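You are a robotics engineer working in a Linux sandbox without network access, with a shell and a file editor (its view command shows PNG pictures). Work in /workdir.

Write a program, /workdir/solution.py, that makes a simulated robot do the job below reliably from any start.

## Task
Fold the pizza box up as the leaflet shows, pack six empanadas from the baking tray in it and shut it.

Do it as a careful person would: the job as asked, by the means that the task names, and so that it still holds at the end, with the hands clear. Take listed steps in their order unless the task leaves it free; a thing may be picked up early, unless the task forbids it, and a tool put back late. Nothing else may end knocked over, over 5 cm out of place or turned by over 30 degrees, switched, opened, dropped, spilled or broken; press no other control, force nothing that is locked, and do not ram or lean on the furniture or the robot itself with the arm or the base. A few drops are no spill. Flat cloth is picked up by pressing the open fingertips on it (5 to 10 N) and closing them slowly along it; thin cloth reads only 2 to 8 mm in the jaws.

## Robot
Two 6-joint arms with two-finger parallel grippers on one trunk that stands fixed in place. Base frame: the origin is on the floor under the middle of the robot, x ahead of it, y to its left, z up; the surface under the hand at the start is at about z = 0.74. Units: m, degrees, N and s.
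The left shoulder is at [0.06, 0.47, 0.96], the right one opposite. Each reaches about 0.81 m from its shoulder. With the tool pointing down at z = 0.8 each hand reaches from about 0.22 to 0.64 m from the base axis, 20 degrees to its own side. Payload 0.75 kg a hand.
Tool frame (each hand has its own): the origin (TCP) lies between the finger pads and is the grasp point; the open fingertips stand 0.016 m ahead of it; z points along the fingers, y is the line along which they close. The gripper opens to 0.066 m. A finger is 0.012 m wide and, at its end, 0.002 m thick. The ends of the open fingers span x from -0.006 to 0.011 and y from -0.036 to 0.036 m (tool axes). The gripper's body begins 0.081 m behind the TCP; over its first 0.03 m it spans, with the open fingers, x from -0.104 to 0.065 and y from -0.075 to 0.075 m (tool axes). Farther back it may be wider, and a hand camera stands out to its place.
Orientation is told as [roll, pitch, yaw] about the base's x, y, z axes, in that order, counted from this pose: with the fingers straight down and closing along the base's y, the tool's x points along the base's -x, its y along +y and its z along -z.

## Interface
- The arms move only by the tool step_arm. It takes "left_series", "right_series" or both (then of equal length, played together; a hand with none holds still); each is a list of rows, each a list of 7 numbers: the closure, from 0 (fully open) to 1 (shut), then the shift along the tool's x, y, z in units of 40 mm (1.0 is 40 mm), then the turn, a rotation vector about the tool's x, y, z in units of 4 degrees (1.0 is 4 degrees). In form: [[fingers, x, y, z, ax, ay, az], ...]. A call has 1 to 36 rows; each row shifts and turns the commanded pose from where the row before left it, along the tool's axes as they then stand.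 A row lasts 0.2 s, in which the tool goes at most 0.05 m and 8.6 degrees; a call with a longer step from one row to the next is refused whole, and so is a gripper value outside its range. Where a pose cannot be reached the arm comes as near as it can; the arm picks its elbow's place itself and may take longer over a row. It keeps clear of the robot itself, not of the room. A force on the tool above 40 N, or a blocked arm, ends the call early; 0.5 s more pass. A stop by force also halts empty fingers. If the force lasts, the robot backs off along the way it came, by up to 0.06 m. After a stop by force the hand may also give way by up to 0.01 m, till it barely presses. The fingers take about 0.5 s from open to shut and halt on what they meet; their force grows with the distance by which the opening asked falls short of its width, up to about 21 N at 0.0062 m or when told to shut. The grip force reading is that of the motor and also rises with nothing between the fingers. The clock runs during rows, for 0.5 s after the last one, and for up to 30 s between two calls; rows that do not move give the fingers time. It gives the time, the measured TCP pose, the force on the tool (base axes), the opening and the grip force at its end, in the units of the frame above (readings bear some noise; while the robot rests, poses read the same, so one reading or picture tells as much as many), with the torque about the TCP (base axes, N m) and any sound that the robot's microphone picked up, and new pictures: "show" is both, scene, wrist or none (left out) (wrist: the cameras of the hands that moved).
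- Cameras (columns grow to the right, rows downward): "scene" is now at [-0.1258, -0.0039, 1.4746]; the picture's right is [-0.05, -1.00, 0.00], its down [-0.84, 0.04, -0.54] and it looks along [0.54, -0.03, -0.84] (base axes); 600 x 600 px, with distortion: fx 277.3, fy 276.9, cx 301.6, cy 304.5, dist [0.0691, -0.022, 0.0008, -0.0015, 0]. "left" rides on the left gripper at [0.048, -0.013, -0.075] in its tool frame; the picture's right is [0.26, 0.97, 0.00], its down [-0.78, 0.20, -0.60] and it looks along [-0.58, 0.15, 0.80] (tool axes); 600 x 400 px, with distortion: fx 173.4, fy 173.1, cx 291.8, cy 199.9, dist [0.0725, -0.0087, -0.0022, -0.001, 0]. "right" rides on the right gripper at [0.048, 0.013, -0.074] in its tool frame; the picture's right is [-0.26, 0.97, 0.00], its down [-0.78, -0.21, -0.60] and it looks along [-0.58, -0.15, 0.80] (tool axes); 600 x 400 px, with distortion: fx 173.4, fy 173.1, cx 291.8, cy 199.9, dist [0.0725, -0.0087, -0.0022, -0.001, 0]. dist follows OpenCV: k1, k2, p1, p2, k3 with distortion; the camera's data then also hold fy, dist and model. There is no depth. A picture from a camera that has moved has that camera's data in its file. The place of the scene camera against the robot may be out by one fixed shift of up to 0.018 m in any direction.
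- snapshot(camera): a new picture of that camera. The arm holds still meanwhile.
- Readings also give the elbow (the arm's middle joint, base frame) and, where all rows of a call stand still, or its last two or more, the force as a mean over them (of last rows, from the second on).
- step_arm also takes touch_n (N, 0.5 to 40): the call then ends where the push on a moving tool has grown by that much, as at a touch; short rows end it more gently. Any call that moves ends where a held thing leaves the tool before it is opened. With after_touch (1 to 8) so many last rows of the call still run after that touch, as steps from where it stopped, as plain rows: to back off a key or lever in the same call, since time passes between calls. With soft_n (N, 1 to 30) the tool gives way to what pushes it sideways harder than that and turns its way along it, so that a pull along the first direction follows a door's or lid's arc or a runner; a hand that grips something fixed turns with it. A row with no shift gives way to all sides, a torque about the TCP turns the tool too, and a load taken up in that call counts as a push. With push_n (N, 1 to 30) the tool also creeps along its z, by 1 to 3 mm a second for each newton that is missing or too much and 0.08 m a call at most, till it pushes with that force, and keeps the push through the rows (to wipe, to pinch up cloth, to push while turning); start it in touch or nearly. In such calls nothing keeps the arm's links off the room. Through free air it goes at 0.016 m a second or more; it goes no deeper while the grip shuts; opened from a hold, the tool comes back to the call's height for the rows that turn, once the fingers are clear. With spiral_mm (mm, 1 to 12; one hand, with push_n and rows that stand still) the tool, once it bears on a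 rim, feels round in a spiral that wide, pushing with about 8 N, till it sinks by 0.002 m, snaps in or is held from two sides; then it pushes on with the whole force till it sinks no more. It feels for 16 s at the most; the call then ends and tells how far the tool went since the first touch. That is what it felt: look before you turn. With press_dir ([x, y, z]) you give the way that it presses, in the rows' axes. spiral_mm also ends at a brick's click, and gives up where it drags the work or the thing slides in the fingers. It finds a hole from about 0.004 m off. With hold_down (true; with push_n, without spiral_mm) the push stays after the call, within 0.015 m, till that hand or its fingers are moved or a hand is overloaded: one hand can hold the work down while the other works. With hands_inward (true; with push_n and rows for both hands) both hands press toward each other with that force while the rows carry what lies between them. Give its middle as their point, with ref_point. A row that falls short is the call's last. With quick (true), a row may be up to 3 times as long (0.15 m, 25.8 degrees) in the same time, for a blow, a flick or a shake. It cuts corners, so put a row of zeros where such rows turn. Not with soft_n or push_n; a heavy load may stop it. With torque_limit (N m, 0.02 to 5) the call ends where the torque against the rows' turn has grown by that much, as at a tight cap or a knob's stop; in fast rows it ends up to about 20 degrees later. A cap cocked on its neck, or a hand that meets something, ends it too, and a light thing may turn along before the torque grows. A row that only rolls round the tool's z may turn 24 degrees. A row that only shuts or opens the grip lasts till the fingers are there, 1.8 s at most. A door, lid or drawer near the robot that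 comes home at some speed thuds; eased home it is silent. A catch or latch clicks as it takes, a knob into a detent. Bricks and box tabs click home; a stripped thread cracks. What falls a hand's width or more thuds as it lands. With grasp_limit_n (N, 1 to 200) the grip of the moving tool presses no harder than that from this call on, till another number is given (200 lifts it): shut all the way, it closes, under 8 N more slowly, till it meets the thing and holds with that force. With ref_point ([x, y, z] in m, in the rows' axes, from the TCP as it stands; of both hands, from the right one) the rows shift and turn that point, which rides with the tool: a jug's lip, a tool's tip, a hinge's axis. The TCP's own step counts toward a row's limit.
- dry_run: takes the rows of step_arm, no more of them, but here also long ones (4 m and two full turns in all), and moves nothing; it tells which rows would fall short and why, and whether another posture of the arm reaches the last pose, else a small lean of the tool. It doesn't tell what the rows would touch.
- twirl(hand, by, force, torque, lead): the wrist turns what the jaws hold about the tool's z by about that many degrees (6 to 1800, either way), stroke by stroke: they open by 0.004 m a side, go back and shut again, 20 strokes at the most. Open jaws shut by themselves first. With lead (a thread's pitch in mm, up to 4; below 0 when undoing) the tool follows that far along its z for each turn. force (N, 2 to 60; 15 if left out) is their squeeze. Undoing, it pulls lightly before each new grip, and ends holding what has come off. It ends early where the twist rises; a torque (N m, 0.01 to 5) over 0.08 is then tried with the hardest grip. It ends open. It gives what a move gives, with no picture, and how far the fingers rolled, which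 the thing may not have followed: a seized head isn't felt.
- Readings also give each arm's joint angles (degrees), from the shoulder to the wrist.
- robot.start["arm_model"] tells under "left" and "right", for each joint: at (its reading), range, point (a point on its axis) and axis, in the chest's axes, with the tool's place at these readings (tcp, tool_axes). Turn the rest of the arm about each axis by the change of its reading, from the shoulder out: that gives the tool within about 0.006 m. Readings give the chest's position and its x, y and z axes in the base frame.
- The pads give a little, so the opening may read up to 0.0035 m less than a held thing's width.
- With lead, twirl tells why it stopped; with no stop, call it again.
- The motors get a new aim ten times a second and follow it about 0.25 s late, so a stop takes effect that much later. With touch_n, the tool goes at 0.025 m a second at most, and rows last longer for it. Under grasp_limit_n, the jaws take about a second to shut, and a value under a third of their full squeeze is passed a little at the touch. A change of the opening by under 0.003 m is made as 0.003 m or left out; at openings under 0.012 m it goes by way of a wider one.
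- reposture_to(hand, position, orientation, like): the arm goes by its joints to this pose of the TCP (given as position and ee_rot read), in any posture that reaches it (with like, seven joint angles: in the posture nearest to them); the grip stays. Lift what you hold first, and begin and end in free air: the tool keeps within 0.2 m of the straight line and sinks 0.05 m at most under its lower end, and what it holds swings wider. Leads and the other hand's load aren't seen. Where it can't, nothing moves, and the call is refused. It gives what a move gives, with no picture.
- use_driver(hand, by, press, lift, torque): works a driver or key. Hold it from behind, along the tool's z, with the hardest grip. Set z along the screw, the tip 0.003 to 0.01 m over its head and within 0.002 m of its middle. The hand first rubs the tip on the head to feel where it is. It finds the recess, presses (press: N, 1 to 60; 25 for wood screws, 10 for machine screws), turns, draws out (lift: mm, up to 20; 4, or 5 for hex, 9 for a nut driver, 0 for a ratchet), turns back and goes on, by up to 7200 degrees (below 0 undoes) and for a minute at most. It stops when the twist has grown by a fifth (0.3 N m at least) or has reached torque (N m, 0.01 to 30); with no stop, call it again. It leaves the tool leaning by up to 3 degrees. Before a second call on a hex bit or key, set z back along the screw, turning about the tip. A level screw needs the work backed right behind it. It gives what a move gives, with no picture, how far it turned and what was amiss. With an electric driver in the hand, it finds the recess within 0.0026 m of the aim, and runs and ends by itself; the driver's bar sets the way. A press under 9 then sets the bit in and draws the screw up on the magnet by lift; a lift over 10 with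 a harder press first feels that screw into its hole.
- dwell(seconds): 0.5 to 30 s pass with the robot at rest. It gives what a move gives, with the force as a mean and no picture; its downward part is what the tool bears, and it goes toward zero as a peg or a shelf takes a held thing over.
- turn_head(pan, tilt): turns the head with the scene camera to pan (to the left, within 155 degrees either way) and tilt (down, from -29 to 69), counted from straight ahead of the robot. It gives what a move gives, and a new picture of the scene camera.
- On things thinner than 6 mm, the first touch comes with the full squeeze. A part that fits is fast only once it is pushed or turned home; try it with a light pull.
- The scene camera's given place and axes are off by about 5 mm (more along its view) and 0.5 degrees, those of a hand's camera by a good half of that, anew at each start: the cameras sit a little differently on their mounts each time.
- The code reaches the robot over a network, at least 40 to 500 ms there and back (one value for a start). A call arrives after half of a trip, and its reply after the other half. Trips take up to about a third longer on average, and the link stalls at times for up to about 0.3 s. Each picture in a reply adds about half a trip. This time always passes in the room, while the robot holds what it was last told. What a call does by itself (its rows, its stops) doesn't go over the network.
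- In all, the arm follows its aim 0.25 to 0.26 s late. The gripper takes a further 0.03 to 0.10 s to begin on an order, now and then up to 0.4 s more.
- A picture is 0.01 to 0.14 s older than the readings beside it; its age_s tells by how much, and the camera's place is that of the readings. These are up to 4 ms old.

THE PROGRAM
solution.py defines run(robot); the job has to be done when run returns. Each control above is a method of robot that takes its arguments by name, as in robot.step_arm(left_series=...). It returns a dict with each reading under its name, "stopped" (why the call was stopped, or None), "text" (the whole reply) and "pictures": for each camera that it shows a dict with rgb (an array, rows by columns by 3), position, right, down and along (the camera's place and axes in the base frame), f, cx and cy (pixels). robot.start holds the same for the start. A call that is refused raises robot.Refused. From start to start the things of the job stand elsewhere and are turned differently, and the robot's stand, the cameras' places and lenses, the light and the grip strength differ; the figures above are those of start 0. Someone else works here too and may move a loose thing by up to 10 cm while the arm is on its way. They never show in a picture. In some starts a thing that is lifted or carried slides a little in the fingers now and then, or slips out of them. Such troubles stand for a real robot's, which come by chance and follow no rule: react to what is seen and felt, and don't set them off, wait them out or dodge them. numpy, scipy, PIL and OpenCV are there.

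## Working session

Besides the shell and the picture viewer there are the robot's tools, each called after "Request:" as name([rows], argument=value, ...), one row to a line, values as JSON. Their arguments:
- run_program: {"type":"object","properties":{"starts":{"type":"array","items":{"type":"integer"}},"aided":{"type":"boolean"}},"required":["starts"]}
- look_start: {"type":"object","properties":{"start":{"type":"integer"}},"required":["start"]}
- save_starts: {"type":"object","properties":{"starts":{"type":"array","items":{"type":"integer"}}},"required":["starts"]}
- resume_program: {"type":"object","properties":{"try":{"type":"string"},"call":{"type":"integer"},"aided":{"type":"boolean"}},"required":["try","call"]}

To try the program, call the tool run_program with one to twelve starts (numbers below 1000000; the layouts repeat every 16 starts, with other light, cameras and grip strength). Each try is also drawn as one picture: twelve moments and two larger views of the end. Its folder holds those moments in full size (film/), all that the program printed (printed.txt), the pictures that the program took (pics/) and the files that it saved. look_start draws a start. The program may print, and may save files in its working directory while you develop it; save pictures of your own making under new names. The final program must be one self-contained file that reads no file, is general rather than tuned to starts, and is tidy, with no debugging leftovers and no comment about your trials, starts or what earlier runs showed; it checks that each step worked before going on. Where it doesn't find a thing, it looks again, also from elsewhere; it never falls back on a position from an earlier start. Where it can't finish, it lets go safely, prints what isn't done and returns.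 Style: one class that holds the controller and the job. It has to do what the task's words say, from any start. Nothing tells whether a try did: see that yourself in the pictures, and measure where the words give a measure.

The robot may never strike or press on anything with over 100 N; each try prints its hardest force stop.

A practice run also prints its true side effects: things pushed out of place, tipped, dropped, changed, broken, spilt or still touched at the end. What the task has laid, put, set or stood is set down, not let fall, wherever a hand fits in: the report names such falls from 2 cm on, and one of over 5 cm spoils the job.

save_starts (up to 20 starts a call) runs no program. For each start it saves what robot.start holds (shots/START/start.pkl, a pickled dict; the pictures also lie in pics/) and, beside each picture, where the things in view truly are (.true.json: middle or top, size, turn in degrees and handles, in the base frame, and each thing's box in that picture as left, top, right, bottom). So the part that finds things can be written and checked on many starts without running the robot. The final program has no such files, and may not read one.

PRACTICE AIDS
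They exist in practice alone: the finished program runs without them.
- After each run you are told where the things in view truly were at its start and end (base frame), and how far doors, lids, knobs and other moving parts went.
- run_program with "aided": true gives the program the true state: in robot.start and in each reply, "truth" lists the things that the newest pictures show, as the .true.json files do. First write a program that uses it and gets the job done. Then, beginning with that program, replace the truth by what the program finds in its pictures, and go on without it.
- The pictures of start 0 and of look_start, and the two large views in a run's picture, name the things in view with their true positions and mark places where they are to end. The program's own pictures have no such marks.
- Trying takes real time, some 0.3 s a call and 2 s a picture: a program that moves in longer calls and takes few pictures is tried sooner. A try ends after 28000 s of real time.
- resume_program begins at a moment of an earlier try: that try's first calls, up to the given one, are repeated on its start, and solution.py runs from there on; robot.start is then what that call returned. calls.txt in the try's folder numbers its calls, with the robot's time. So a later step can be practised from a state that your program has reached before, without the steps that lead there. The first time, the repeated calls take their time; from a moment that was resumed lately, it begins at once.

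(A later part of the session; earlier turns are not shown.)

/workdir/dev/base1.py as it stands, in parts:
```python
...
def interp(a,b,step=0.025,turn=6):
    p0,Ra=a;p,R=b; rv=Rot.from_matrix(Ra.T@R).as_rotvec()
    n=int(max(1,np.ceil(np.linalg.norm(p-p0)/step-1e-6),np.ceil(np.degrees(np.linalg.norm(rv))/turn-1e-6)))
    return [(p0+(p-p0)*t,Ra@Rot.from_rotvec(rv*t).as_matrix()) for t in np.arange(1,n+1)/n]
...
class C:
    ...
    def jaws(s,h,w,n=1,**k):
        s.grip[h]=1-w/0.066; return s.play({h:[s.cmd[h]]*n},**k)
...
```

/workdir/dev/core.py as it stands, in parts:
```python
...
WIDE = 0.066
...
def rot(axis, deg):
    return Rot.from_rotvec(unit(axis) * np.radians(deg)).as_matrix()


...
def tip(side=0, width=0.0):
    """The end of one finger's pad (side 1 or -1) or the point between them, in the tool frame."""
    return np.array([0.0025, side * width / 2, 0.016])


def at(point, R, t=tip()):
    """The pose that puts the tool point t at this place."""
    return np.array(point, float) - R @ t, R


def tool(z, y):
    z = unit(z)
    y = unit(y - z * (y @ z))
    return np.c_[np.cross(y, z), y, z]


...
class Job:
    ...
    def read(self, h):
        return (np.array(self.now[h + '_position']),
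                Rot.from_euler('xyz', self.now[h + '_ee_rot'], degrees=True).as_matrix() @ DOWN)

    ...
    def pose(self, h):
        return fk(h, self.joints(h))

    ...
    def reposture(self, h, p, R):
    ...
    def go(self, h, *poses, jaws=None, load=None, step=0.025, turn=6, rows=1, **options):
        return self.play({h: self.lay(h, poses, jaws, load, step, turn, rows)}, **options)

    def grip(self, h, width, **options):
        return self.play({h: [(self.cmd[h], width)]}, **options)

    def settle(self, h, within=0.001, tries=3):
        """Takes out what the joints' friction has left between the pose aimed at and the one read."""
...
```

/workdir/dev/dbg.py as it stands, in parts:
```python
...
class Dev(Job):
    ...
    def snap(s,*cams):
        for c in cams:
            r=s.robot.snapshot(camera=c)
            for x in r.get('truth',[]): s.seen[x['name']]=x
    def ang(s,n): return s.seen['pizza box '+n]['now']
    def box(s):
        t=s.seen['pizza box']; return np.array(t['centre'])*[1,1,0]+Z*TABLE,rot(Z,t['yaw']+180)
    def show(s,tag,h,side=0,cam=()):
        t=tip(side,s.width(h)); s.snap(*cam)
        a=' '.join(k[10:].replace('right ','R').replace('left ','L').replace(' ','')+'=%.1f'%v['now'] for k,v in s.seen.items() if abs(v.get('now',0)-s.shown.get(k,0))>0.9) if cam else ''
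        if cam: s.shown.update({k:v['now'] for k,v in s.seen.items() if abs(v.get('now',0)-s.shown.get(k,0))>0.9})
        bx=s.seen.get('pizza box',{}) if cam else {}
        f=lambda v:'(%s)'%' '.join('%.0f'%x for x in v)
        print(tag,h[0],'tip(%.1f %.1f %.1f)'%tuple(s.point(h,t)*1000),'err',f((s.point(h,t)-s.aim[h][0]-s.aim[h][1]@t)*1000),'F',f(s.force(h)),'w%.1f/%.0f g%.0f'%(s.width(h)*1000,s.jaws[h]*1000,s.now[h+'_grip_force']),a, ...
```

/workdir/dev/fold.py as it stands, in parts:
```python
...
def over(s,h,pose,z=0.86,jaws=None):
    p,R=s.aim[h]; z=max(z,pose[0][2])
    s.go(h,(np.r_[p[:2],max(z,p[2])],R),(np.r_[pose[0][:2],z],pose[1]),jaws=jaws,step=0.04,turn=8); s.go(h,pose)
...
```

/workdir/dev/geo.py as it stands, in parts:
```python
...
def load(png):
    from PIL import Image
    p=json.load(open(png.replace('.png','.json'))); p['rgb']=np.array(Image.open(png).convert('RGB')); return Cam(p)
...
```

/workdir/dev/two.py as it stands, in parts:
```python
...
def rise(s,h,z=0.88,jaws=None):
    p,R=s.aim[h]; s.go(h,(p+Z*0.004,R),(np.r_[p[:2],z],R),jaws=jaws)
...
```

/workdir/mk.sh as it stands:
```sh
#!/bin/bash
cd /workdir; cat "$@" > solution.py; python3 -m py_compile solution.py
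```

```bash
cd /workdir; sed -n 568,574p runs/040_start0/calls.txt; python3 - <<'E'
import json,glob
f=sorted(glob.glob('/workdir/shots/0/pics/*scene.true.json'))[0]
for t in json.load(open(f)) if isinstance(json.load(open(f)),list) else json.load(open(f))['things']:
    if 'wall' in t['name'] or 'ear' in t['name'] or t['name']=='pizza box': print(t)
E
cat > dev/t.py <<'E'
def roll(s,h,x=-0.02):
    s.snap(h,'scene'); c,B=s.box(); n=B@Y; ax=np.cross(n,Z); side=-1
    RR=lambda a: rot(ax,a)@tool(-Z,-n*side)
    K=c+B@np.array([x,0.111,0.0015]); H=K+Z*0.049; dirn=lambda a: n*np.cos(np.radians(a))+Z*np.sin(np.radians(a))
    I=tip(side,WIDE); a0=min(60,s.ang('front wall'))-12
    first=[at(K+dirn(a)*0.088+dirn(a-90)*0.004,RR(-25),I) for a in np.linspace(a0,90,6)]
    over(s,h,(first[0][0]+n*0.03,first[0][1]),z=0.88,jaws=WIDE); s.go(h,*first,step=0.01); s.settle(h,tries=1)
    for a,r in ((120,0.042),(145,0.038),(165,0.028),(180,0.02),(195,0.018),(210,0.018),(225,0.02)):
        s.go(h,at(H+dirn(a)*r+dirn(a-90)*0.002,RR(np.interp(a,[90,210],[-25,-8])),I),step=0.005,load=(dirn(a-90)*0.3/r,I)); s.show('top%d'%a,h,side,[h])
    for dy,z in ((0.024,0.028),(0.021,0.022),(0.017,0.018),(0.014,0.016),(0.012,0.015),(0.010,0.015)):
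        P=K-n*dy+Z*z; w=dy+0.002
        s.go(h,at(P,RR(0),tip(side,w)),jaws=[w-0.002],rows=3,load=(Z*5,tip(side,w))); s.show('in%d'%(dy*1000),h,side,[h])
    s.grip(h,0.002); s.show('shut',h,side,[h])
    s.grip(h,0.03); rise(s,h); s.show('done',h,side,[h,'scene'])
def run(robot):
    s=Dev(robot); h='left'; s.verbose=False
    s.jaws['right']=0.03
    roll(s,'left')
E
./mk.sh dev/core.py dev/dbg.py dev/fold.py dev/two.py dev/t.py
```

```text
568 762.1 s snapshot
569 764.0 s step_arm
570 764.4 s snapshot
571 765.0 s snapshot
572 765.7 s snapshot
573 766.3 s snapshot
574 768.2 s step_arm
{'name': 'pizza box', 'centre': [0.43, -0.1, 0.741], 'size': [0.213, 0.223, 0.003], 'yaw': -180.0, 'tilt': 0, 'foot_top_z': [0.74, 0.743], 'box': [291, 253, 365, 308]}
{'name': 'pizza box right front ear', 'centre': [0.299, 0.037, 0.741], 'handles': [[0.303, 0.06, 0.741]], 'moves': 'turns', 'axis': [1.0, 0.0, 0.0], 'pivot': [0.298, 0.008, 0.741], 'now': -0.0, 'shut_open': [90.0, 0.0], 'box': [273, 308, 294, 323]}
{'name': 'pizza box front wall', 'centre': [0.43, 0.036, 0.741], 'moves': 'turns', 'axis': [1.0, 0.0, 0.0], 'pivot': [0.43, 0.011, 0.741], 'now': -0.0, 'shut_open': [90.0, 0.0], 'box': [276, 256, 292, 309]}
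{'name': 'pizza box wall top', 'centre': [0.43, 0.064, 0.741], 'moves': 'turns', 'axis': [1.0, 0.0, 0.0], 'pivot': [0.43, 0.06, 0.741], 'now': 0.0, 'shut_open': [90.0, 0.0], 'box': [274, 257, 277, 308]}
{'name': 'pizza box inner wall', 'centre': [0.43, 0.091, 0.741], 'handles': [[0.43, 0.107, 0.741]], 'moves': 'turns', 'axis': [1.0, 0.0, 0.0], 'pivot': [0.43, 0.067, 0.741], 'now': 0.0, 'shut_open': [90.0, 0.0], 'box': [258, 257, 274, 308]}
{'name': 'pizza box right back ear', 'centre': [0.299, -0.236, 0.741], 'handles': [[0.303, -0.257, 0.741]], 'moves': 'turns', 'axis': [-1.0, 0.0, 0.0], 'pivot': [0.298, -0.209, 0.741], 'now': 0.0, 'shut_open': [90.0, 0.0], 'box': [364, 305, 384, 318]}
{'name': 'pizza box back wall', 'centre': [0.43, -0.237, 0.741], 'moves': 'turns', 'axis': [-1.0, 0.0, 0.0], 'pivot': [0.43, -0.212, 0.741], 'now': -0.0, 'shut_open': [90.0, 0.0], 'box': [354, 253, 381, 305]}
```

Request:
resume_program(try="040_start0", call=571, aided=true)

```text
start 0: the program ran to its end; ended at 809 s after 38 calls; force stops 1, the hardest at 40 N; side effects: pizza box is still touched; picture: runs/042_start0/film.png
truly, at the start (base frame, m): pizza box middle [0.43, -0.1, 0.741], turned -180.0 degrees; empanada middle [0.49, 0.329, 0.757], turned -161.0 degrees; pizza box inside top [0.43, -0.102, 0.743], turned -180.0 degrees; empanada middle [0.427, 0.233, 0.757], turned 10.0 degrees; empanada middle [0.407, 0.307, 0.757], turned 21.0 degrees; empanada middle [0.51, 0.255, 0.757], turned 18.0 degrees; empanada middle [0.593, 0.277, 0.757], turned -168.0 degrees; empanada middle [0.574, 0.351, 0.757], turned 8.0 degrees; pizza box right side middle [0.299, -0.1, 0.741], turned to 0.0 degrees (shut 90.0, open 0.0); baking tray middle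 [0.5, 0.292, 0.746], turned -75.0 degrees; pizza box right front ear middle [0.299, 0.037, 0.741], turned to -0.0 degrees (shut 90.0, open 0.0); pizza box front wall middle [0.43, 0.036, 0.741], turned to -0.0 degrees (shut 90.0, open 0.0); pizza box wall top middle [0.43, 0.064, 0.741], turned to 0.0 degrees (shut 90.0, open 0.0); pizza box inner wall middle [0.43, 0.091, 0.741], turned to 0.0 degrees (shut 90.0, open 0.0); pizza box right back ear middle [0.299, -0.236, 0.741], turned to 0.0 degrees (shut 90.0, open 0.0); pizza box back wall middle [0.43, -0.237, 0.741], turned to -0.0 degrees (shut 90.0, open 0.0)
truly, at the end (base frame, m): pizza box middle [0.382, -0.117, 0.741], turned -179.0 degrees; empanada middle [0.49, 0.329, 0.757], turned -161.0 degrees; pizza box inside top [0.382, -0.119, 0.743], turned -179.0 degrees; empanada middle [0.427, 0.233, 0.757], turned 10.0 degrees; empanada middle [0.407, 0.307, 0.757], turned 21.0 degrees; empanada middle [0.51, 0.255, 0.757], turned 18.0 degrees; empanada middle [0.593, 0.277, 0.757], turned -168.0 degrees; empanada middle [0.574, 0.351, 0.757], turned 8.0 degrees; pizza box right side middle [0.274, -0.12, 0.766], turned to 85.2 degrees (shut 90.0, open 0.0); pizza box back wall middle [0.385, -0.253, 0.741], turned to 0.0 degrees (shut 90.0, open 0.0); pizza box left side middle [0.491, -0.114, 0.766], turned to 83.8 degrees (shut 90.0, open 0.0); pizza box right front ear middle [0.3, -0.007, 0.768], turned to 83.8 degrees (shut 90.0, open 0.0); pizza box front wall middle [0.379, 0.019, 0.747], turned to 13.8 degrees (shut 90.0, open 0.0); pizza box wall top middle [0.378, 0.046, 0.754], turned to -0.1 degrees (shut 90.0, open 0.0); pizza box inner wall middle [0.378, 0.07, 0.767], turned to 16.6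 degrees (shut 90.0, open 0.0); pizza box left front ear middle [0.46, -0.004, 0.769], turned to 83.7 degrees (shut 90.0, open 0.0)
truly, parts that move: pizza box right side turns from 90 (shut) to 0 (open) degrees: 0 at the start, 0 to 88 on the way, 85.2 at the end; pizza box right front ear turns from 90 (shut) to 0 (open) degrees: -0 at the start, -0 to 92.7 on the way, 83.8 at the end; pizza box front wall turns from 90 (shut) to 0 (open) degrees: -0 at the start, -0.3 to 80.7 on the way, 13.8 at the end; pizza box wall top turns from 90 (shut) to 0 (open) degrees: 0 at the start, -1 to 15.2 on the way, -0.1 at the end; pizza box inner wall turns from 90 (shut) to 0 (open) degrees: 0 at the start, -0.1 to 35.4 on the way, 16.6 at the end; pizza box right back ear turns from 90 (shut) to 0 (open) degrees: 0 at the start, -13 to 0 on the way, -12.9 at the end; pizza box back wall turns from 90 (shut) to 0 (open) degrees: -0 at the start, -0.1 to 0.1 on the way, 0 at the end; pizza box left front ear turns from 90 (shut) to 0 (open) degrees: 83.8 at the start, 83 to 88.2 on the way, 83.7 at the end
top120 l tip(351.1 -35.8 829.1) err (-9 -10 1) F (-7 9 2) w65.9/66 g0 innerwall=21.0 Rside=85.2 Lside=83.9 frontwall=29.7 Rfrontear=83.8 Lfrontear=83.8 (382 -117) -179.0 
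top145 l tip(352.5 -42.1 810.1) err (-8 -6 -4) F (-6 11 1) w65.9/66 g0  (382 -117) -179.0 
top165 l tip(352.9 -34.0 787.9) err (-8 -1 -12) F (-8 10 2) w65.9/66 g0  (382 -117) -179.0 
top180 l tip(351.8 -23.0 771.2) err (-9 3 -21) F (-7 9 4) w65.7/66 g0 frontwall=17.0 (382 -117) -179.0 
top195 l tip(351.8 -14.7 761.1) err (-9 9 -27) F (-7 8 2) w65.5/66 g0 frontwall=6.8 (382 -117) -179.0 
top210 l tip(355.1 -9.7 756.8) err (-5 13 -26) F (-8 8 4) w65.7/66 g0 innerwall=19.2 frontwall=4.1 (382 -117) -179.0 
top225 l tip(357.0 -8.8 752.2) err (-3 13 -26) F (2 -5 3) w65.5/66 g0 innerwall=17.1 frontwall=-0.0 (382 -117) -179.0 
in24 l tip(359.7 -29.9 765.6) err (-1 -0 -4) F (-8 15 2) w24.4/24 g0 frontwall=13.8 (382 -117) -179.0 
in21 l tip(360.2 -27.9 758.6) err (-0 -1 -5) F (2 -3 3) w21.5/21 g0  (382 -117) -179.0 
in17 l tip(358.9 -24.0 752.2) err (-1 -1 -7) F (4 -8 -0) w18.5/17 g0  (382 -117) -179.0 
in14 l tip(358.0 -20.6 748.6) err (-2 -1 -9) F (8 -12 -2) w15.5/14 g0  (382 -117) -179.0 
in12 l tip(357.3 -17.4 745.0) err (-3 0 -11) F (10 -16 -5) w12.5/12 g0  (382 -117) -179.0 
in10 l tip(357.8 -16.0 746.9) err (-2 -0 -10) F (10 -18 -5) w10.5/10 g0  (382 -117) -179.0 
shut l tip(358.0 -10.7 747.2) err (-2 0 -9) F (11 -17 -5) w1.0/2 g0  (382 -117) -179.0 
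done l tip(359.2 -27.6 865.4) err (-1 -2 1) F (1 -1 -4) w30.0/30 g0  (382 -117) -179.0
```

```bash
cd /workdir; python3 - <<'E'
s=open('dev/t.py').read()
s=s.replace("    roll(s,'left')","    s.reposture(h,s.pose(h)[0]+[0,0.02,0.02],s.pose(h)[1])\n    roll(s,'left')")
open('dev/t.py','w').write(s)
E
./mk.sh dev/core.py dev/dbg.py dev/fold.py dev/two.py dev/t.py
```

```text
(no output)
```

Request:
resume_program(try="040_start0", call=571, aided=true)

```text
start 0: the program ran to its end; ended at 810 s after 39 calls; force stops 0; side effects: pizza box is still touched; picture: runs/043_start0/film.png
truly, at the start (base frame, m): pizza box middle [0.43, -0.1, 0.741], turned -180.0 degrees; empanada middle [0.49, 0.329, 0.757], turned -161.0 degrees; pizza box inside top [0.43, -0.102, 0.743], turned -180.0 degrees; empanada middle [0.427, 0.233, 0.757], turned 10.0 degrees; empanada middle [0.407, 0.307, 0.757], turned 21.0 degrees; empanada middle [0.51, 0.255, 0.757], turned 18.0 degrees; empanada middle [0.593, 0.277, 0.757], turned -168.0 degrees; empanada middle [0.574, 0.351, 0.757], turned 8.0 degrees; pizza box right side middle [0.299, -0.1, 0.741], turned to 0.0 degrees (shut 90.0, open 0.0); baking tray middle [0.5, 0.292, 0.746], turned -75.0 degrees; pizza box right front ear middle [0.299, 0.037, 0.741], turned to -0.0 degrees (shut 90.0, open 0.0); pizza box front wall middle [0.43, 0.036, 0.741], turned to -0.0 degrees (shut 90.0, open 0.0); pizza box wall top middle [0.43, 0.064, 0.741], turned to 0.0 degrees (shut 90.0, open 0.0); pizza box inner wall middle [0.43, 0.091, 0.741], turned to 0.0 degrees (shut 90.0, open 0.0); pizza box right back ear middle [0.299, -0.236, 0.741], turned to 0.0 degrees (shut 90.0, open 0.0); pizza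 box back wall middle [0.43, -0.237, 0.741], turned to -0.0 degrees (shut 90.0, open 0.0)
truly, at the end (base frame, m): pizza box middle [0.382, -0.111, 0.741], turned -180.0 degrees; empanada middle [0.49, 0.329, 0.757], turned -161.0 degrees; pizza box inside top [0.382, -0.113, 0.743], turned -180.0 degrees; empanada middle [0.427, 0.233, 0.757], turned 10.0 degrees; empanada middle [0.407, 0.307, 0.757], turned 21.0 degrees; empanada middle [0.51, 0.255, 0.757], turned 18.0 degrees; empanada middle [0.593, 0.277, 0.757], turned -168.0 degrees; empanada middle [0.574, 0.351, 0.757], turned 8.0 degrees; pizza box inner wall middle [0.382, 0.009, 0.797], turned to 63.0 degrees (shut 90.0, open 0.0); pizza box right side middle [0.275, -0.112, 0.766], turned to 88.1 degrees (shut 90.0, open 0.0); pizza box wall top middle [0.381, 0.031, 0.783], turned to 41.1 degrees (shut 90.0, open 0.0); pizza box back wall middle [0.383, -0.247, 0.741], turned to 0.1 degrees (shut 90.0, open 0.0); pizza box left side middle [0.491, -0.11, 0.766], turned to 86.3 degrees (shut 90.0, open 0.0); pizza box front wall middle [0.382, 0.016, 0.761], turned to 51.7 degrees (shut 90.0, open 0.0); pizza box right front ear middle [0.304, -0.001, 0.767], turned to 85.8 degrees (shut 90.0, open 0.0); pizza box right back ear middle [0.27, -0.247, 0.766], turned to -12.8 degrees (shut 90.0, open 0.0)
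truly, parts that move: pizza box right side turns from 90 (shut) to 0 (open) degrees: 0 at the start, 0 to 89.2 on the way, 88.1 at the end; pizza box right front ear turns from 90 (shut) to 0 (open) degrees: -0 at the start, -0 to 107.7 on the way, 85.8 at the end; pizza box front wall turns from 90 (shut) to 0 (open) degrees: -0 at the start, -0 to 91.7 on the way, 51.7 at the end; pizza box wall top turns from 90 (shut) to 0 (open) degrees: 0 at the start, 0 to 79.2 on the way, 41.1 at the end; pizza box inner wall turns from 90 (shut) to 0 (open) degrees: 0 at the start, 0 to 111.2 on the way, 63 at the end; pizza box right back ear turns from 90 (shut) to 0 (open) degrees: 0 at the start, -12.9 to 0 on the way, -12.8 at the end; pizza box back wall turns from 90 (shut) to 0 (open) degrees: -0 at the start, -0 to 0.1 on the way, 0.1 at the end; pizza box left side turns from 90 (shut) to 0 (open) degrees: 84.3 at the start, 83.2 to 89.2 on the way, 86.3 at the end
top120 l tip(359.9 -23.5 825.0) err (-1 2 -3) F (-7 16 2) w64.7/66 g0 innerwall=19.1 Rside=84.7 walltop=12.9 Lside=83.3 frontwall=91.4 Rfrontear=104.0 Rbackear=-12.9 Lfrontear=100.3 (382 -117) -179.0 
top145 l tip(360.0 -36.8 814.4) err (-1 -1 1) F (-5 12 5) w65.7/66 g0 innerwall=22.1 walltop=35.4 Rfrontear=107.7 Lfrontear=103.6 (382 -117) -179.0 
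top165 l tip(359.9 -36.9 800.1) err (-1 -4 0) F (-3 7 6) w66.0/66 g0 walltop=65.6 frontwall=84.4 Rfrontear=88.9 Lfrontear=89.8 (382 -117) -179.0 
top180 l tip(359.0 -32.5 790.5) err (-1 -6 -2) F (-2 0 11) w66.0/66 g0 innerwall=27.9 Rside=87.8 walltop=79.2 Lside=87.8 frontwall=80.4 Lfrontear=88.7 (382 -117) -179.0 
top195 l tip(358.8 -31.6 786.5) err (-2 -7 -1) F (0 -4 10) w66.0/66 g0 innerwall=54.0 walltop=68.6 frontwall=82.1 (382 -117) -179.0 
top210 l tip(357.1 -19.9 767.2) err (-3 3 -16) F (-0 -2 4) w66.0/66 g0 innerwall=96.2 Rside=89.2 walltop=74.5 Lside=89.1 frontwall=89.0 (382 -116) -179.0 
top225 l tip(356.5 -18.4 763.2) err (-4 4 -15) F (7 -14 6) w66.0/66 g0  (382 -116) -179.0 
in24 l tip(358.0 -22.4 764.4) err (-2 8 -5) F (-13 22 6) w25.5/24 g6 innerwall=84.2 walltop=66.7 frontwall=90.5 Rfrontear=90.1 Lfrontear=90.1 (381 -109) -180.0 
in21 l tip(360.3 -20.8 761.1) err (-0 7 -2) F (2 -1 9) w22.9/21 g6 innerwall=88.0 walltop=69.8 (382 -110) -180.0 
in17 l tip(361.8 -16.4 754.3) err (1 7 -5) F (6 -6 4) w18.3/17 g4 innerwall=94.2 walltop=72.7 (382 -110) -180.0 
in14 l tip(361.7 -14.2 754.0) err (1 6 -3) F (9 -9 4) w16.0/14 g8 innerwall=97.3 (382 -110) -180.0 
in12 l tip(361.7 -13.3 754.0) err (1 6 -3) F (8 -10 4) w15.0/12 g10 innerwall=100.8 walltop=70.7 (382 -110) -180.0 
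in10 l tip(361.7 -11.8 753.8) err (1 5 -3) F (9 -10 2) w13.3/10 g11 innerwall=104.6 walltop=69.3 (382 -110) -180.0 
shut l tip(361.9 -7.7 753.9) err (2 7 -3) F (8 -9 1) w8.5/2 g21 innerwall=111.2 (382 -111) -180.0 
done l tip(358.6 -25.5 864.5) err (-2 0 0) F (2 -4 -5) w30.6/30 g0 innerwall=63.0 Rside=88.1 walltop=41.1 Lside=86.3 frontwall=51.7 Rfrontear=85.8 (382 -111) -180.0
```

```bash
cd /workdir; cat > dev/t.py <<'E'
def run(robot):
    s=Dev(robot); h='left'; s.verbose=False
    s.jaws[h]=0.002; s.jaws['right']=0.03
    s.show('start',h,1,['left','scene'])
    p,R=s.aim[h]; t=tip()
    s.grip(h,0.016); s.show('open',h,0,[h])
    s.go(h,(p+Z*0.016,R),step=0.004); s.show('up',h,0,[h])
    s.grip(h,0.0); s.show('shut',h,0,[h])
    for dz in np.arange(0.016,-0.012,-0.003):
        s.go(h,(p+Z*dz,R),load=(Z*20,t),rows=3); s.show('down',h,0,[h])
    s.go(h,(p+Z*dz,R),rows=3)
    s.grip(h,0.03); rise(s,h); s.show('done',h,0,[h,'scene'])
E
./mk.sh dev/core.py dev/dbg.py dev/fold.py dev/two.py dev/t.py
```

```text
(no output)
```

Request:
resume_program(try="040_start0", call=599, aided=true)

```text
start 0: the program ran to its end; ended at 837 s after 33 calls; force stops 0; side effects: none; picture: runs/044_start0/film.png
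truly, at the start (base frame, m): pizza box middle [0.43, -0.1, 0.741], turned -180.0 degrees; empanada middle [0.49, 0.329, 0.757], turned -161.0 degrees; pizza box inside top [0.43, -0.102, 0.743], turned -180.0 degrees; empanada middle [0.427, 0.233, 0.757], turned 10.0 degrees; empanada middle [0.407, 0.307, 0.757], turned 21.0 degrees; empanada middle [0.51, 0.255, 0.757], turned 18.0 degrees; empanada middle [0.593, 0.277, 0.757], turned -168.0 degrees; empanada middle [0.574, 0.351, 0.757], turned 8.0 degrees; pizza box right side middle [0.299, -0.1, 0.741], turned to 0.0 degrees (shut 90.0, open 0.0); baking tray middle [0.5, 0.292, 0.746], turned -75.0 degrees; pizza box right front ear middle [0.299, 0.037, 0.741], turned to -0.0 degrees (shut 90.0, open 0.0); pizza box front wall middle [0.43, 0.036, 0.741], turned to -0.0 degrees (shut 90.0, open 0.0); pizza box wall top middle [0.43, 0.064, 0.741], turned to 0.0 degrees (shut 90.0, open 0.0); pizza box inner wall middle [0.43, 0.091, 0.741], turned to 0.0 degrees (shut 90.0, open 0.0); pizza box right back ear middle [0.299, -0.236, 0.741], turned to 0.0 degrees (shut 90.0, open 0.0); pizza box back wall middle [0.43, -0.237, 0.741], turned to -0.0 degrees (shut 90.0, open 0.0)
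truly, at the end (base frame, m): pizza box middle [0.383, -0.112, 0.742], turned -179.0 degrees; empanada middle [0.49, 0.329, 0.757], turned -161.0 degrees; pizza box inside top [0.383, -0.114, 0.743], turned -179.0 degrees; empanada middle [0.427, 0.233, 0.757], turned 10.0 degrees; empanada middle [0.407, 0.307, 0.757], turned 21.0 degrees; empanada middle [0.51, 0.255, 0.757], turned 18.0 degrees; empanada middle [0.593, 0.277, 0.757], turned -168.0 degrees; empanada middle [0.574, 0.351, 0.757], turned 8.0 degrees; pizza box inner wall middle [0.381, 0.006, 0.794], turned to 70.1 degrees (shut 90.0, open 0.0); pizza box right side middle [0.276, -0.115, 0.766], turned to 88.0 degrees (shut 90.0, open 0.0); pizza box back wall middle [0.386, -0.249, 0.742], turned to -0.0 degrees (shut 90.0, open 0.0); pizza box wall top middle [0.38, 0.029, 0.784], turned to 40.6 degrees (shut 90.0, open 0.0); pizza box left side middle [0.491, -0.11, 0.766], turned to 86.3 degrees (shut 90.0, open 0.0); pizza box front wall middle [0.38, 0.014, 0.761], turned to 52.1 degrees (shut 90.0, open 0.0); pizza box right front ear middle [0.303, -0.004, 0.767], turned to 85.9 degrees (shut 90.0, open 0.0); pizza box right back ear middle [0.273, -0.25, 0.766], turned to -12.8 degrees (shut 90.0, open 0.0)
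truly, parts that move: pizza box right side turns from 90 (shut) to 0 (open) degrees: 0 at the start, 0 to 88.3 on the way, 88 at the end; pizza box right front ear turns from 90 (shut) to 0 (open) degrees: -0 at the start, -0 to 90 on the way, 85.9 at the end; pizza box front wall turns from 90 (shut) to 0 (open) degrees: -0 at the start, -0 to 90.5 on the way, 52.1 at the end; pizza box wall top turns from 90 (shut) to 0 (open) degrees: 0 at the start, 0 to 68.9 on the way, 40.6 at the end; pizza box inner wall turns from 90 (shut) to 0 (open) degrees: 0 at the start, 0 to 118.7 on the way, 70.1 at the end; pizza box right back ear turns from 90 (shut) to 0 (open) degrees: 0 at the start, -12.8 to 0 on the way, -12.8 at the end; pizza box back wall turns from 90 (shut) to 0 (open) degrees: -0 at the start, -0.1 to 0.1 on the way, -0 at the end; pizza box left side turns from 90 (shut) to 0 (open) degrees: 88.3 at the start, 86.3 to 88.3 on the way, 86.3 at the end
start l tip(363.2 -6.8 766.4) err (0 0 -0) F (-8 14 1) w8.5/2 g21 walltop=68.9 innerwall=111.1 frontwall=90.1 Rfrontear=89.7 Rside=88.3 Lside=88.3 Rbackear=-12.8 Lbackear=-11.0 (383 -118) -179.0 
open l tip(363.6 -14.3 766.7) err (0 -3 0) F (5 -7 -1) w17.0/16 g5 walltop=63.4 innerwall=100.1 frontwall=88.6 (383 -118) -179.0 
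  >> ['stopped in row 4 (left hand): the held thing left the tool; the commanded pose is now the measured one']
up l tip(364.0 -13.5 778.9) err (-0 0 -0) F (-3 3 3) w17.4/16 g3 walltop=55.9 innerwall=96.2 (383 -118) -179.0 
shut l tip(364.6 -14.1 778.2) err (1 -1 -1) F (2 -1 1) w8.5/0 g12 walltop=60.5 innerwall=118.7 frontwall=90.5 (384 -121) -179.0 
down l tip(363.3 -11.6 778.4) err (-0 -1 -4) F (-4 7 9) w8.3/0 g13  (383 -119) -178.0 
down l tip(363.7 -11.8 776.5) err (0 -1 -3) F (1 -1 17) w8.7/0 g13  (383 -119) -178.0 
down l tip(363.8 -11.8 771.9) err (0 -1 -4) F (-2 1 16) w8.8/0 g14  (383 -119) -178.0 
down l tip(363.7 -11.9 768.7) err (0 -1 -5) F (6 -8 17) w8.2/0 g21 walltop=61.8 innerwall=117.8 (383 -119) -178.0 
down l tip(363.8 -11.9 768.6) err (0 -1 -2) F (-6 8 21) w8.2/0 g21  (383 -119) -178.0 
down l tip(363.8 -11.9 768.6) err (0 -1 1) F (-2 3 24) w8.2/0 g21  (383 -119) -178.0 
down l tip(364.1 -11.8 768.0) err (1 -1 4) F (-1 4 25) w8.2/0 g21  (383 -119) -178.0 
down l tip(364.2 -11.8 767.6) err (1 -1 6) F (2 -1 27) w8.3/0 g21 walltop=63.3 innerwall=116.4 (383 -119) -178.0 
down l tip(364.2 -12.0 765.6) err (1 -1 7) F (-1 3 28) w8.5/0 g21  (383 -119) -178.0 
down l tip(364.5 -12.0 762.8) err (1 -1 7) F (-4 7 28) w8.5/0 g21 walltop=64.6 innerwall=115.2 (383 -119) -178.0 
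done l tip(364.4 -13.3 873.1) err (1 -2 9) F (2 -1 -5) w30.3/30 g0 walltop=40.6 innerwall=70.1 frontwall=52.1 Rfrontear=85.9 Lside=86.3 (383 -112) -179.0
```

```bash
cd /workdir; cat > dev/t.py <<'E'
def roll(s,h,x=-0.02):
    s.snap(h,'scene'); c,B=s.box(); n=B@Y; ax=np.cross(n,Z); side=-1
    RR=lambda a: rot(ax,a)@tool(-Z,-n*side)
    K=c+B@np.array([x,0.111,0.0015]); H=K+Z*0.049; dirn=lambda a: n*np.cos(np.radians(a))+Z*np.sin(np.radians(a))
    I=tip(side,WIDE); a0=min(60,s.ang('front wall'))-12
    first=[at(K+dirn(a)*0.088+dirn(a-90)*0.004,RR(-25),I) for a in np.linspace(a0,90,6)]
    over(s,h,(first[0][0]+n*0.03,first[0][1]),z=0.88,jaws=WIDE); s.go(h,*first,step=0.01); s.settle(h,tries=1)
    for a,r in ((120,0.042),(145,0.040),(160,0.038)):
        s.go(h,at(H+dirn(a)*r+dirn(a-90)*0.002,RR(-30),I),step=0.005,load=(dirn(a-90)*0.25/r,I)); s.show('top%d'%a,h,side,[h])
    for dy,z,al,F in ((0.036,0.012,-30,7),(0.026,0.008,-30,10),(0.017,0.005,-30,14),(0.016,0.001,-30,16),(0.016,-0.003,-25,16),(0.016,-0.007,-20,14),(0.016,-0.014,-10,12),(0.016,-0.024,0,10),(0.014,-0.03,0,8),(0.012,-0.032,0,8),(0.010,-0.034,0,8)):
        P=H-n*dy+Z*z; w=(dy+0.0015)/np.cos(np.radians(al))
        s.go(h,at(P,RR(al),tip(side,w)),jaws=[w-0.001],rows=4,load=(Z*F+n*1,tip(side,w))); s.show('in%d,%d'%(dy*1000,z*1000),h,side,[h])
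    s.grip(h,0.002); s.show('shut',h,side,[h])
    s.go(h,s.aim[h],rows=2); s.grip(h,0.03); rise(s,h); s.show('done',h,side,[h,'scene'])
def run(robot):
    s=Dev(robot); h='left'; s.verbose=False
    s.jaws['right']=0.03
    s.reposture(h,s.pose(h)[0]+[0,0.02,0.02],s.pose(h)[1])
    roll(s,'left')
E
./mk.sh dev/core.py dev/dbg.py dev/fold.py dev/two.py dev/t.py
```

```text
(no output)
```

Request:
resume_program(try="040_start0", call=571, aided=true)

```text
start 0: the program ran to its end; ended at 817 s after 42 calls; force stops 0; side effects: pizza box is still touched; picture: runs/045_start0/film.png
truly, at the start (base frame, m): pizza box middle [0.43, -0.1, 0.741], turned -180.0 degrees; empanada middle [0.49, 0.329, 0.757], turned -161.0 degrees; pizza box inside top [0.43, -0.102, 0.743], turned -180.0 degrees; empanada middle [0.427, 0.233, 0.757], turned 10.0 degrees; empanada middle [0.407, 0.307, 0.757], turned 21.0 degrees; empanada middle [0.51, 0.255, 0.757], turned 18.0 degrees; empanada middle [0.593, 0.277, 0.757], turned -168.0 degrees; empanada middle [0.574, 0.351, 0.757], turned 8.0 degrees; pizza box right side middle [0.299, -0.1, 0.741], turned to 0.0 degrees (shut 90.0, open 0.0); baking tray middle [0.5, 0.292, 0.746], turned -75.0 degrees; pizza box right front ear middle [0.299, 0.037, 0.741], turned to -0.0 degrees (shut 90.0, open 0.0); pizza box front wall middle [0.43, 0.036, 0.741], turned to -0.0 degrees (shut 90.0, open 0.0); pizza box wall top middle [0.43, 0.064, 0.741], turned to 0.0 degrees (shut 90.0, open 0.0); pizza box inner wall middle [0.43, 0.091, 0.741], turned to 0.0 degrees (shut 90.0, open 0.0); pizza box right back ear middle [0.299, -0.236, 0.741], turned to 0.0 degrees (shut 90.0, open 0.0); pizza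 box back wall middle [0.43, -0.237, 0.741], turned to -0.0 degrees (shut 90.0, open 0.0)
truly, at the end (base frame, m): pizza box middle [0.382, -0.117, 0.741], turned -179.0 degrees; empanada middle [0.49, 0.329, 0.757], turned -161.0 degrees; pizza box inside top [0.382, -0.119, 0.743], turned -179.0 degrees; empanada middle [0.427, 0.233, 0.757], turned 10.0 degrees; empanada middle [0.407, 0.307, 0.757], turned 21.0 degrees; empanada middle [0.51, 0.255, 0.757], turned 18.0 degrees; empanada middle [0.593, 0.277, 0.757], turned -168.0 degrees; empanada middle [0.574, 0.351, 0.757], turned 8.0 degrees; pizza box inner wall middle [0.379, 0.003, 0.801], turned to 32.8 degrees (shut 90.0, open 0.0); pizza box right side middle [0.275, -0.12, 0.766], turned to 88.1 degrees (shut 90.0, open 0.0); pizza box wall top middle [0.379, 0.023, 0.784], turned to 57.9 degrees (shut 90.0, open 0.0); pizza box back wall middle [0.386, -0.253, 0.741], turned to 0.1 degrees (shut 90.0, open 0.0); pizza box left side middle [0.49, -0.114, 0.766], turned to 86.3 degrees (shut 90.0, open 0.0); pizza box front wall middle [0.379, 0.01, 0.761], turned to 52.1 degrees (shut 90.0, open 0.0); pizza box right front ear middle [0.301, -0.009, 0.767], turned to 85.9 degrees (shut 90.0, open 0.0); pizza box left front ear middle [0.458, -0.004, 0.768], turned to 84.5 degrees (shut 90.0, open 0.0)
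truly, parts that move: pizza box right side turns from 90 (shut) to 0 (open) degrees: 0 at the start, 0 to 90.3 on the way, 88.1 at the end; pizza box right front ear turns from 90 (shut) to 0 (open) degrees: -0 at the start, -0 to 107.1 on the way, 85.9 at the end; pizza box front wall turns from 90 (shut) to 0 (open) degrees: -0 at the start, -0 to 91.6 on the way, 52.1 at the end; pizza box wall top turns from 90 (shut) to 0 (open) degrees: 0 at the start, 0 to 98.3 on the way, 57.9 at the end; pizza box inner wall turns from 90 (shut) to 0 (open) degrees: 0 at the start, 0 to 58.8 on the way, 32.8 at the end; pizza box right back ear turns from 90 (shut) to 0 (open) degrees: 0 at the start, -12.9 to 0 on the way, -12.9 at the end; pizza box back wall turns from 90 (shut) to 0 (open) degrees: -0 at the start, -0 to 0.1 on the way, 0.1 at the end; pizza box left side turns from 90 (shut) to 0 (open) degrees: 84.3 at the start, 83.2 to 90.3 on the way, 86.3 at the end
top120 l tip(360.1 -25.2 825.9) err (-0 -0 -2) F (-6 13 4) w64.9/66 g0 innerwall=19.5 Rside=84.7 walltop=13.3 Lside=83.3 frontwall=91.4 Rfrontear=103.5 Rbackear=-12.9 Lfrontear=100.0 (382 -117) -179.0 
top145 l tip(360.2 -38.5 815.2) err (-0 -1 0) F (-6 12 6) w65.5/66 g0 innerwall=22.0 walltop=34.7 Rfrontear=107.1 Lfrontear=102.6 (382 -117) -179.0 
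top160 l tip(360.6 -43.2 807.2) err (-0 -2 2) F (-5 9 7) w66.0/66 g0 walltop=48.1 (382 -117) -179.0 
in36,12 l tip(360.1 -40.7 801.2) err (-1 1 -1) F (-6 9 7) w42.8/42 g1 walltop=56.9 Rfrontear=98.9 Lfrontear=97.6 (382 -117) -179.0 
in26,8 l tip(360.1 -33.8 796.8) err (-0 -1 -2) F (7 -8 5) w32.4/31 g4 walltop=62.7 Lside=84.3 Rfrontear=97.7 (382 -117) -179.0 
in17,5 l tip(359.9 -24.2 792.6) err (-1 1 -4) F (4 -5 9) w24.6/20 g10 Rside=86.9 walltop=77.9 Lside=86.9 frontwall=85.6 Rfrontear=90.8 Lfrontear=90.8 (382 -117) -179.0 
in16,1 l tip(359.9 -21.5 787.4) err (-0 1 -4) F (-2 2 15) w21.5/19 g8 innerwall=23.4 Rside=89.8 walltop=92.5 Lside=89.8 Rfrontear=89.4 Lfrontear=89.4 (382 -117) -179.0 
in16,-3 l tip(360.0 -22.4 783.9) err (-0 0 -4) F (-4 9 16) w20.2/18 g6 innerwall=28.3 walltop=97.9 frontwall=88.1 (382 -117) -179.0 
in16,-7 l tip(360.1 -23.4 782.5) err (-0 -0 -1) F (-3 9 15) w20.0/18 g6 innerwall=32.1 (382 -117) -179.0 
in16,-14 l tip(360.0 -23.7 779.3) err (-0 -1 3) F (-5 10 14) w19.0/17 g7 innerwall=41.6 frontwall=89.5 (382 -117) -179.0 
in16,-24 l tip(360.0 -23.9 775.6) err (-0 -1 9) F (-7 13 14) w18.3/16 g7 innerwall=49.3 (382 -117) -179.0 
in14,-30 l tip(360.3 -23.0 771.1) err (0 -2 11) F (0 -0 18) w17.4/14 g10 innerwall=57.8 frontwall=90.5 (382 -117) -179.0 
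in12,-32 l tip(360.3 -23.1 770.9) err (0 -3 12) F (0 2 18) w17.3/12 g13  (382 -117) -179.0 
in10,-34 l tip(360.4 -23.1 770.8) err (0 -4 14) F (3 -3 20) w17.2/10 g18  (382 -117) -179.0 
shut l tip(360.4 -23.1 770.8) err (0 -4 14) F (1 -2 18) w17.2/2 g18  (382 -117) -179.0 
done l tip(356.8 -26.9 863.9) err (-4 -1 -0) F (-0 -1 -5) w30.0/30 g0 innerwall=32.8 Rside=88.1 walltop=57.9 Lside=86.3 frontwall=52.1 Rfrontear=85.9 Lfrontear=84.5 (382 -117) -179.0
```

```bash
cd /workdir; python3 - <<'E'
s=open('dev/t.py').read()
a=s.index("for dy,z,al,F in"); b=s.index("\n",a)
s=s[:a]+"for dy,z,al,F in ((0.036,0.012,-30,7),(0.026,0.008,-30,10),(0.018,0.005,-30,13),(0.017,0.001,-30,14),(0.017,-0.003,-25,14),(0.024,-0.010,-18,10),(0.028,-0.020,-10,7),(0.026,-0.030,0,5),(0.021,-0.034,0,3),(0.016,-0.036,0,2),(0.012,-0.036,0,2),(0.009,-0.036,0,2)):"+s[b:]
open('dev/t.py','w').write(s)
E
./mk.sh dev/core.py dev/dbg.py dev/fold.py dev/two.py dev/t.py
```

```text
(no output)
```

Request:
resume_program(try="040_start0", call=571, aided=true)

```text
start 0: the program ran to its end; ended at 820 s after 44 calls; force stops 0; side effects: pizza box is still touched; picture: runs/046_start0/film.png
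truly, at the start (base frame, m): pizza box middle [0.43, -0.1, 0.741], turned -180.0 degrees; empanada middle [0.49, 0.329, 0.757], turned -161.0 degrees; pizza box inside top [0.43, -0.102, 0.743], turned -180.0 degrees; empanada middle [0.427, 0.233, 0.757], turned 10.0 degrees; empanada middle [0.407, 0.307, 0.757], turned 21.0 degrees; empanada middle [0.51, 0.255, 0.757], turned 18.0 degrees; empanada middle [0.593, 0.277, 0.757], turned -168.0 degrees; empanada middle [0.574, 0.351, 0.757], turned 8.0 degrees; pizza box right side middle [0.299, -0.1, 0.741], turned to 0.0 degrees (shut 90.0, open 0.0); baking tray middle [0.5, 0.292, 0.746], turned -75.0 degrees; pizza box right front ear middle [0.299, 0.037, 0.741], turned to -0.0 degrees (shut 90.0, open 0.0); pizza box front wall middle [0.43, 0.036, 0.741], turned to -0.0 degrees (shut 90.0, open 0.0); pizza box wall top middle [0.43, 0.064, 0.741], turned to 0.0 degrees (shut 90.0, open 0.0); pizza box inner wall middle [0.43, 0.091, 0.741], turned to 0.0 degrees (shut 90.0, open 0.0); pizza box right back ear middle [0.299, -0.236, 0.741], turned to 0.0 degrees (shut 90.0, open 0.0); pizza box back wall middle [0.43, -0.237, 0.741], turned to -0.0 degrees (shut 90.0, open 0.0)
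truly, at the end (base frame, m): pizza box middle [0.382, -0.117, 0.741], turned -179.0 degrees; empanada middle [0.49, 0.329, 0.757], turned -161.0 degrees; pizza box inside top [0.382, -0.119, 0.743], turned -179.0 degrees; empanada middle [0.427, 0.233, 0.757], turned 10.0 degrees; empanada middle [0.407, 0.307, 0.757], turned 21.0 degrees; empanada middle [0.51, 0.255, 0.757], turned 18.0 degrees; empanada middle [0.593, 0.277, 0.757], turned -168.0 degrees; empanada middle [0.574, 0.351, 0.757], turned 8.0 degrees; pizza box inner wall middle [0.379, 0.003, 0.8], turned to 35.0 degrees (shut 90.0, open 0.0); pizza box right side middle [0.275, -0.12, 0.766], turned to 88.1 degrees (shut 90.0, open 0.0); pizza box wall top middle [0.379, 0.023, 0.784], turned to 57.8 degrees (shut 90.0, open 0.0); pizza box back wall middle [0.386, -0.253, 0.741], turned to 0.1 degrees (shut 90.0, open 0.0); pizza box left side middle [0.49, -0.114, 0.766], turned to 86.2 degrees (shut 90.0, open 0.0); pizza box front wall middle [0.379, 0.01, 0.761], turned to 52.1 degrees (shut 90.0, open 0.0); pizza box right front ear middle [0.301, -0.009, 0.767], turned to 85.9 degrees (shut 90.0, open 0.0); pizza box left front ear middle [0.458, -0.004, 0.768], turned to 84.5 degrees (shut 90.0, open 0.0)
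truly, parts that move: pizza box right side turns from 90 (shut) to 0 (open) degrees: 0 at the start, 0 to 90.2 on the way, 88.1 at the end; pizza box right front ear turns from 90 (shut) to 0 (open) degrees: -0 at the start, -0 to 107.7 on the way, 85.9 at the end; pizza box front wall turns from 90 (shut) to 0 (open) degrees: -0 at the start, -0 to 91.7 on the way, 52.1 at the end; pizza box wall top turns from 90 (shut) to 0 (open) degrees: 0 at the start, 0 to 98.4 on the way, 57.8 at the end; pizza box inner wall turns from 90 (shut) to 0 (open) degrees: 0 at the start, 0 to 62.7 on the way, 35 at the end; pizza box right back ear turns from 90 (shut) to 0 (open) degrees: 0 at the start, -12.9 to 0 on the way, -12.9 at the end; pizza box back wall turns from 90 (shut) to 0 (open) degrees: -0 at the start, -0 to 0.1 on the way, 0.1 at the end; pizza box left side turns from 90 (shut) to 0 (open) degrees: 84.3 at the start, 83.1 to 90.2 on the way, 86.2 at the end
top120 l tip(360.5 -25.3 826.0) err (0 -0 -2) F (-6 13 4) w64.9/66 g0 innerwall=19.5 Rside=84.7 walltop=13.2 Lside=83.3 frontwall=91.3 Rfrontear=103.2 Rbackear=-12.9 Lfrontear=99.8 (382 -117) -179.0 
top145 l tip(360.7 -39.2 814.7) err (0 -1 -0) F (-7 12 4) w65.4/66 g0 innerwall=22.0 walltop=35.5 Rfrontear=107.5 Lfrontear=103.5 (382 -117) -179.0 
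top160 l tip(360.7 -43.6 806.9) err (0 -2 2) F (-5 9 7) w66.0/66 g0 walltop=48.4 (382 -117) -179.0 
in36,12 l tip(360.3 -41.9 801.6) err (-0 0 -1) F (-6 11 7) w42.4/42 g0 walltop=57.1 Rfrontear=97.4 Lfrontear=97.5 (382 -117) -179.0 
in26,8 l tip(360.6 -34.2 797.2) err (0 -1 -2) F (7 -7 6) w32.8/31 g5 innerwall=23.5 walltop=60.8 (382 -117) -179.0 
in18,5 l tip(360.4 -25.1 793.4) err (-0 0 -3) F (4 -4 7) w25.1/22 g9 Rside=86.5 walltop=75.5 Lside=86.5 frontwall=86.2 Rfrontear=91.5 Lfrontear=91.5 (382 -117) -179.0 
in17,1 l tip(360.5 -24.8 792.0) err (0 0 -0) F (0 2 14) w25.1/20 g8 innerwall=20.8 Rside=89.0 walltop=90.0 Lside=89.0 frontwall=87.3 Rfrontear=90.2 Lfrontear=90.2 (382 -117) -179.0 
in17,-3 l tip(360.3 -22.7 785.2) err (-0 1 -2) F (-5 9 14) w21.1/19 g4 innerwall=23.1 Rside=90.2 walltop=97.7 Lside=90.2 (382 -117) -179.0 
in24,-10 l tip(357.0 -32.6 778.9) err (-4 -1 -2) F (-5 8 8) w28.6/26 g8 innerwall=25.8 frontwall=89.4 (382 -117) -179.0 
in28,-20 l tip(357.3 -36.4 772.6) err (-3 -1 2) F (-5 10 9) w31.3/29 g7 innerwall=31.6 frontwall=90.5 (382 -117) -179.0 
in26,-30 l tip(357.6 -33.5 767.1) err (-3 -1 7) F (-8 16 10) w27.9/26 g4 innerwall=42.5 (382 -117) -179.0 
in21,-34 l tip(357.7 -30.3 765.0) err (-3 -2 9) F (-6 11 10) w24.2/22 g8 innerwall=51.0 (382 -117) -179.0 
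in16,-36 l tip(358.2 -26.4 763.3) err (-2 -3 9) F (7 -9 5) w20.5/16 g12 innerwall=59.0 (382 -117) -179.0 
in12,-36 l tip(358.2 -26.1 763.4) err (-2 -4 9) F (8 -11 5) w20.2/12 g20 innerwall=60.5 walltop=96.7 (382 -117) -179.0 
in9,-36 l tip(357.9 -25.1 763.2) err (-2 -5 9) F (6 -13 3) w19.6/9 g19 innerwall=61.8 frontwall=89.4 (382 -117) -179.0 
shut l tip(358.0 -24.9 763.2) err (-2 -5 9) F (5 -11 3) w19.5/2 g19  (382 -117) -179.0 
done l tip(359.8 -26.8 865.6) err (-1 -2 2) F (3 -6 -4) w30.2/30 g0 innerwall=35.0 Rside=88.1 walltop=57.8 Lside=86.2 frontwall=52.1 Rfrontear=85.9 Lfrontear=84.5 (382 -117) -179.0
```

```bash
cd /workdir; cp dev/t.py dev/t_roll.py; cat > dev/t.py <<'E'
def run(robot):
    s=Dev(robot); h='right'; s.verbose=False
    s.jaws['left']=0.002; s.jaws['right']=0.03
    s.snap('right','scene')
    for k,v in s.seen.items():
        if 'wall' in k or k=='pizza box': print({a:b for a,b in v.items() if a in('name','centre','pivot','handles','now','size','yaw')})
    c,B=s.box()
    rise(s,h,0.80,jaws=WIDE)
    for P,a in (([0.06,-0.02,0.03],40),([0.06,0.02,0.025],45)):
        P=c+B@np.array(P); R=tool(Y*np.sin(np.radians(a))-Z*np.cos(np.radians(a)),-X)
        s.go(h,at(P,R)); s.show('look',h,0,[h])
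E
./mk.sh dev/core.py dev/dbg.py dev/fold.py dev/two.py dev/t.py
```

```text
(no output)
```

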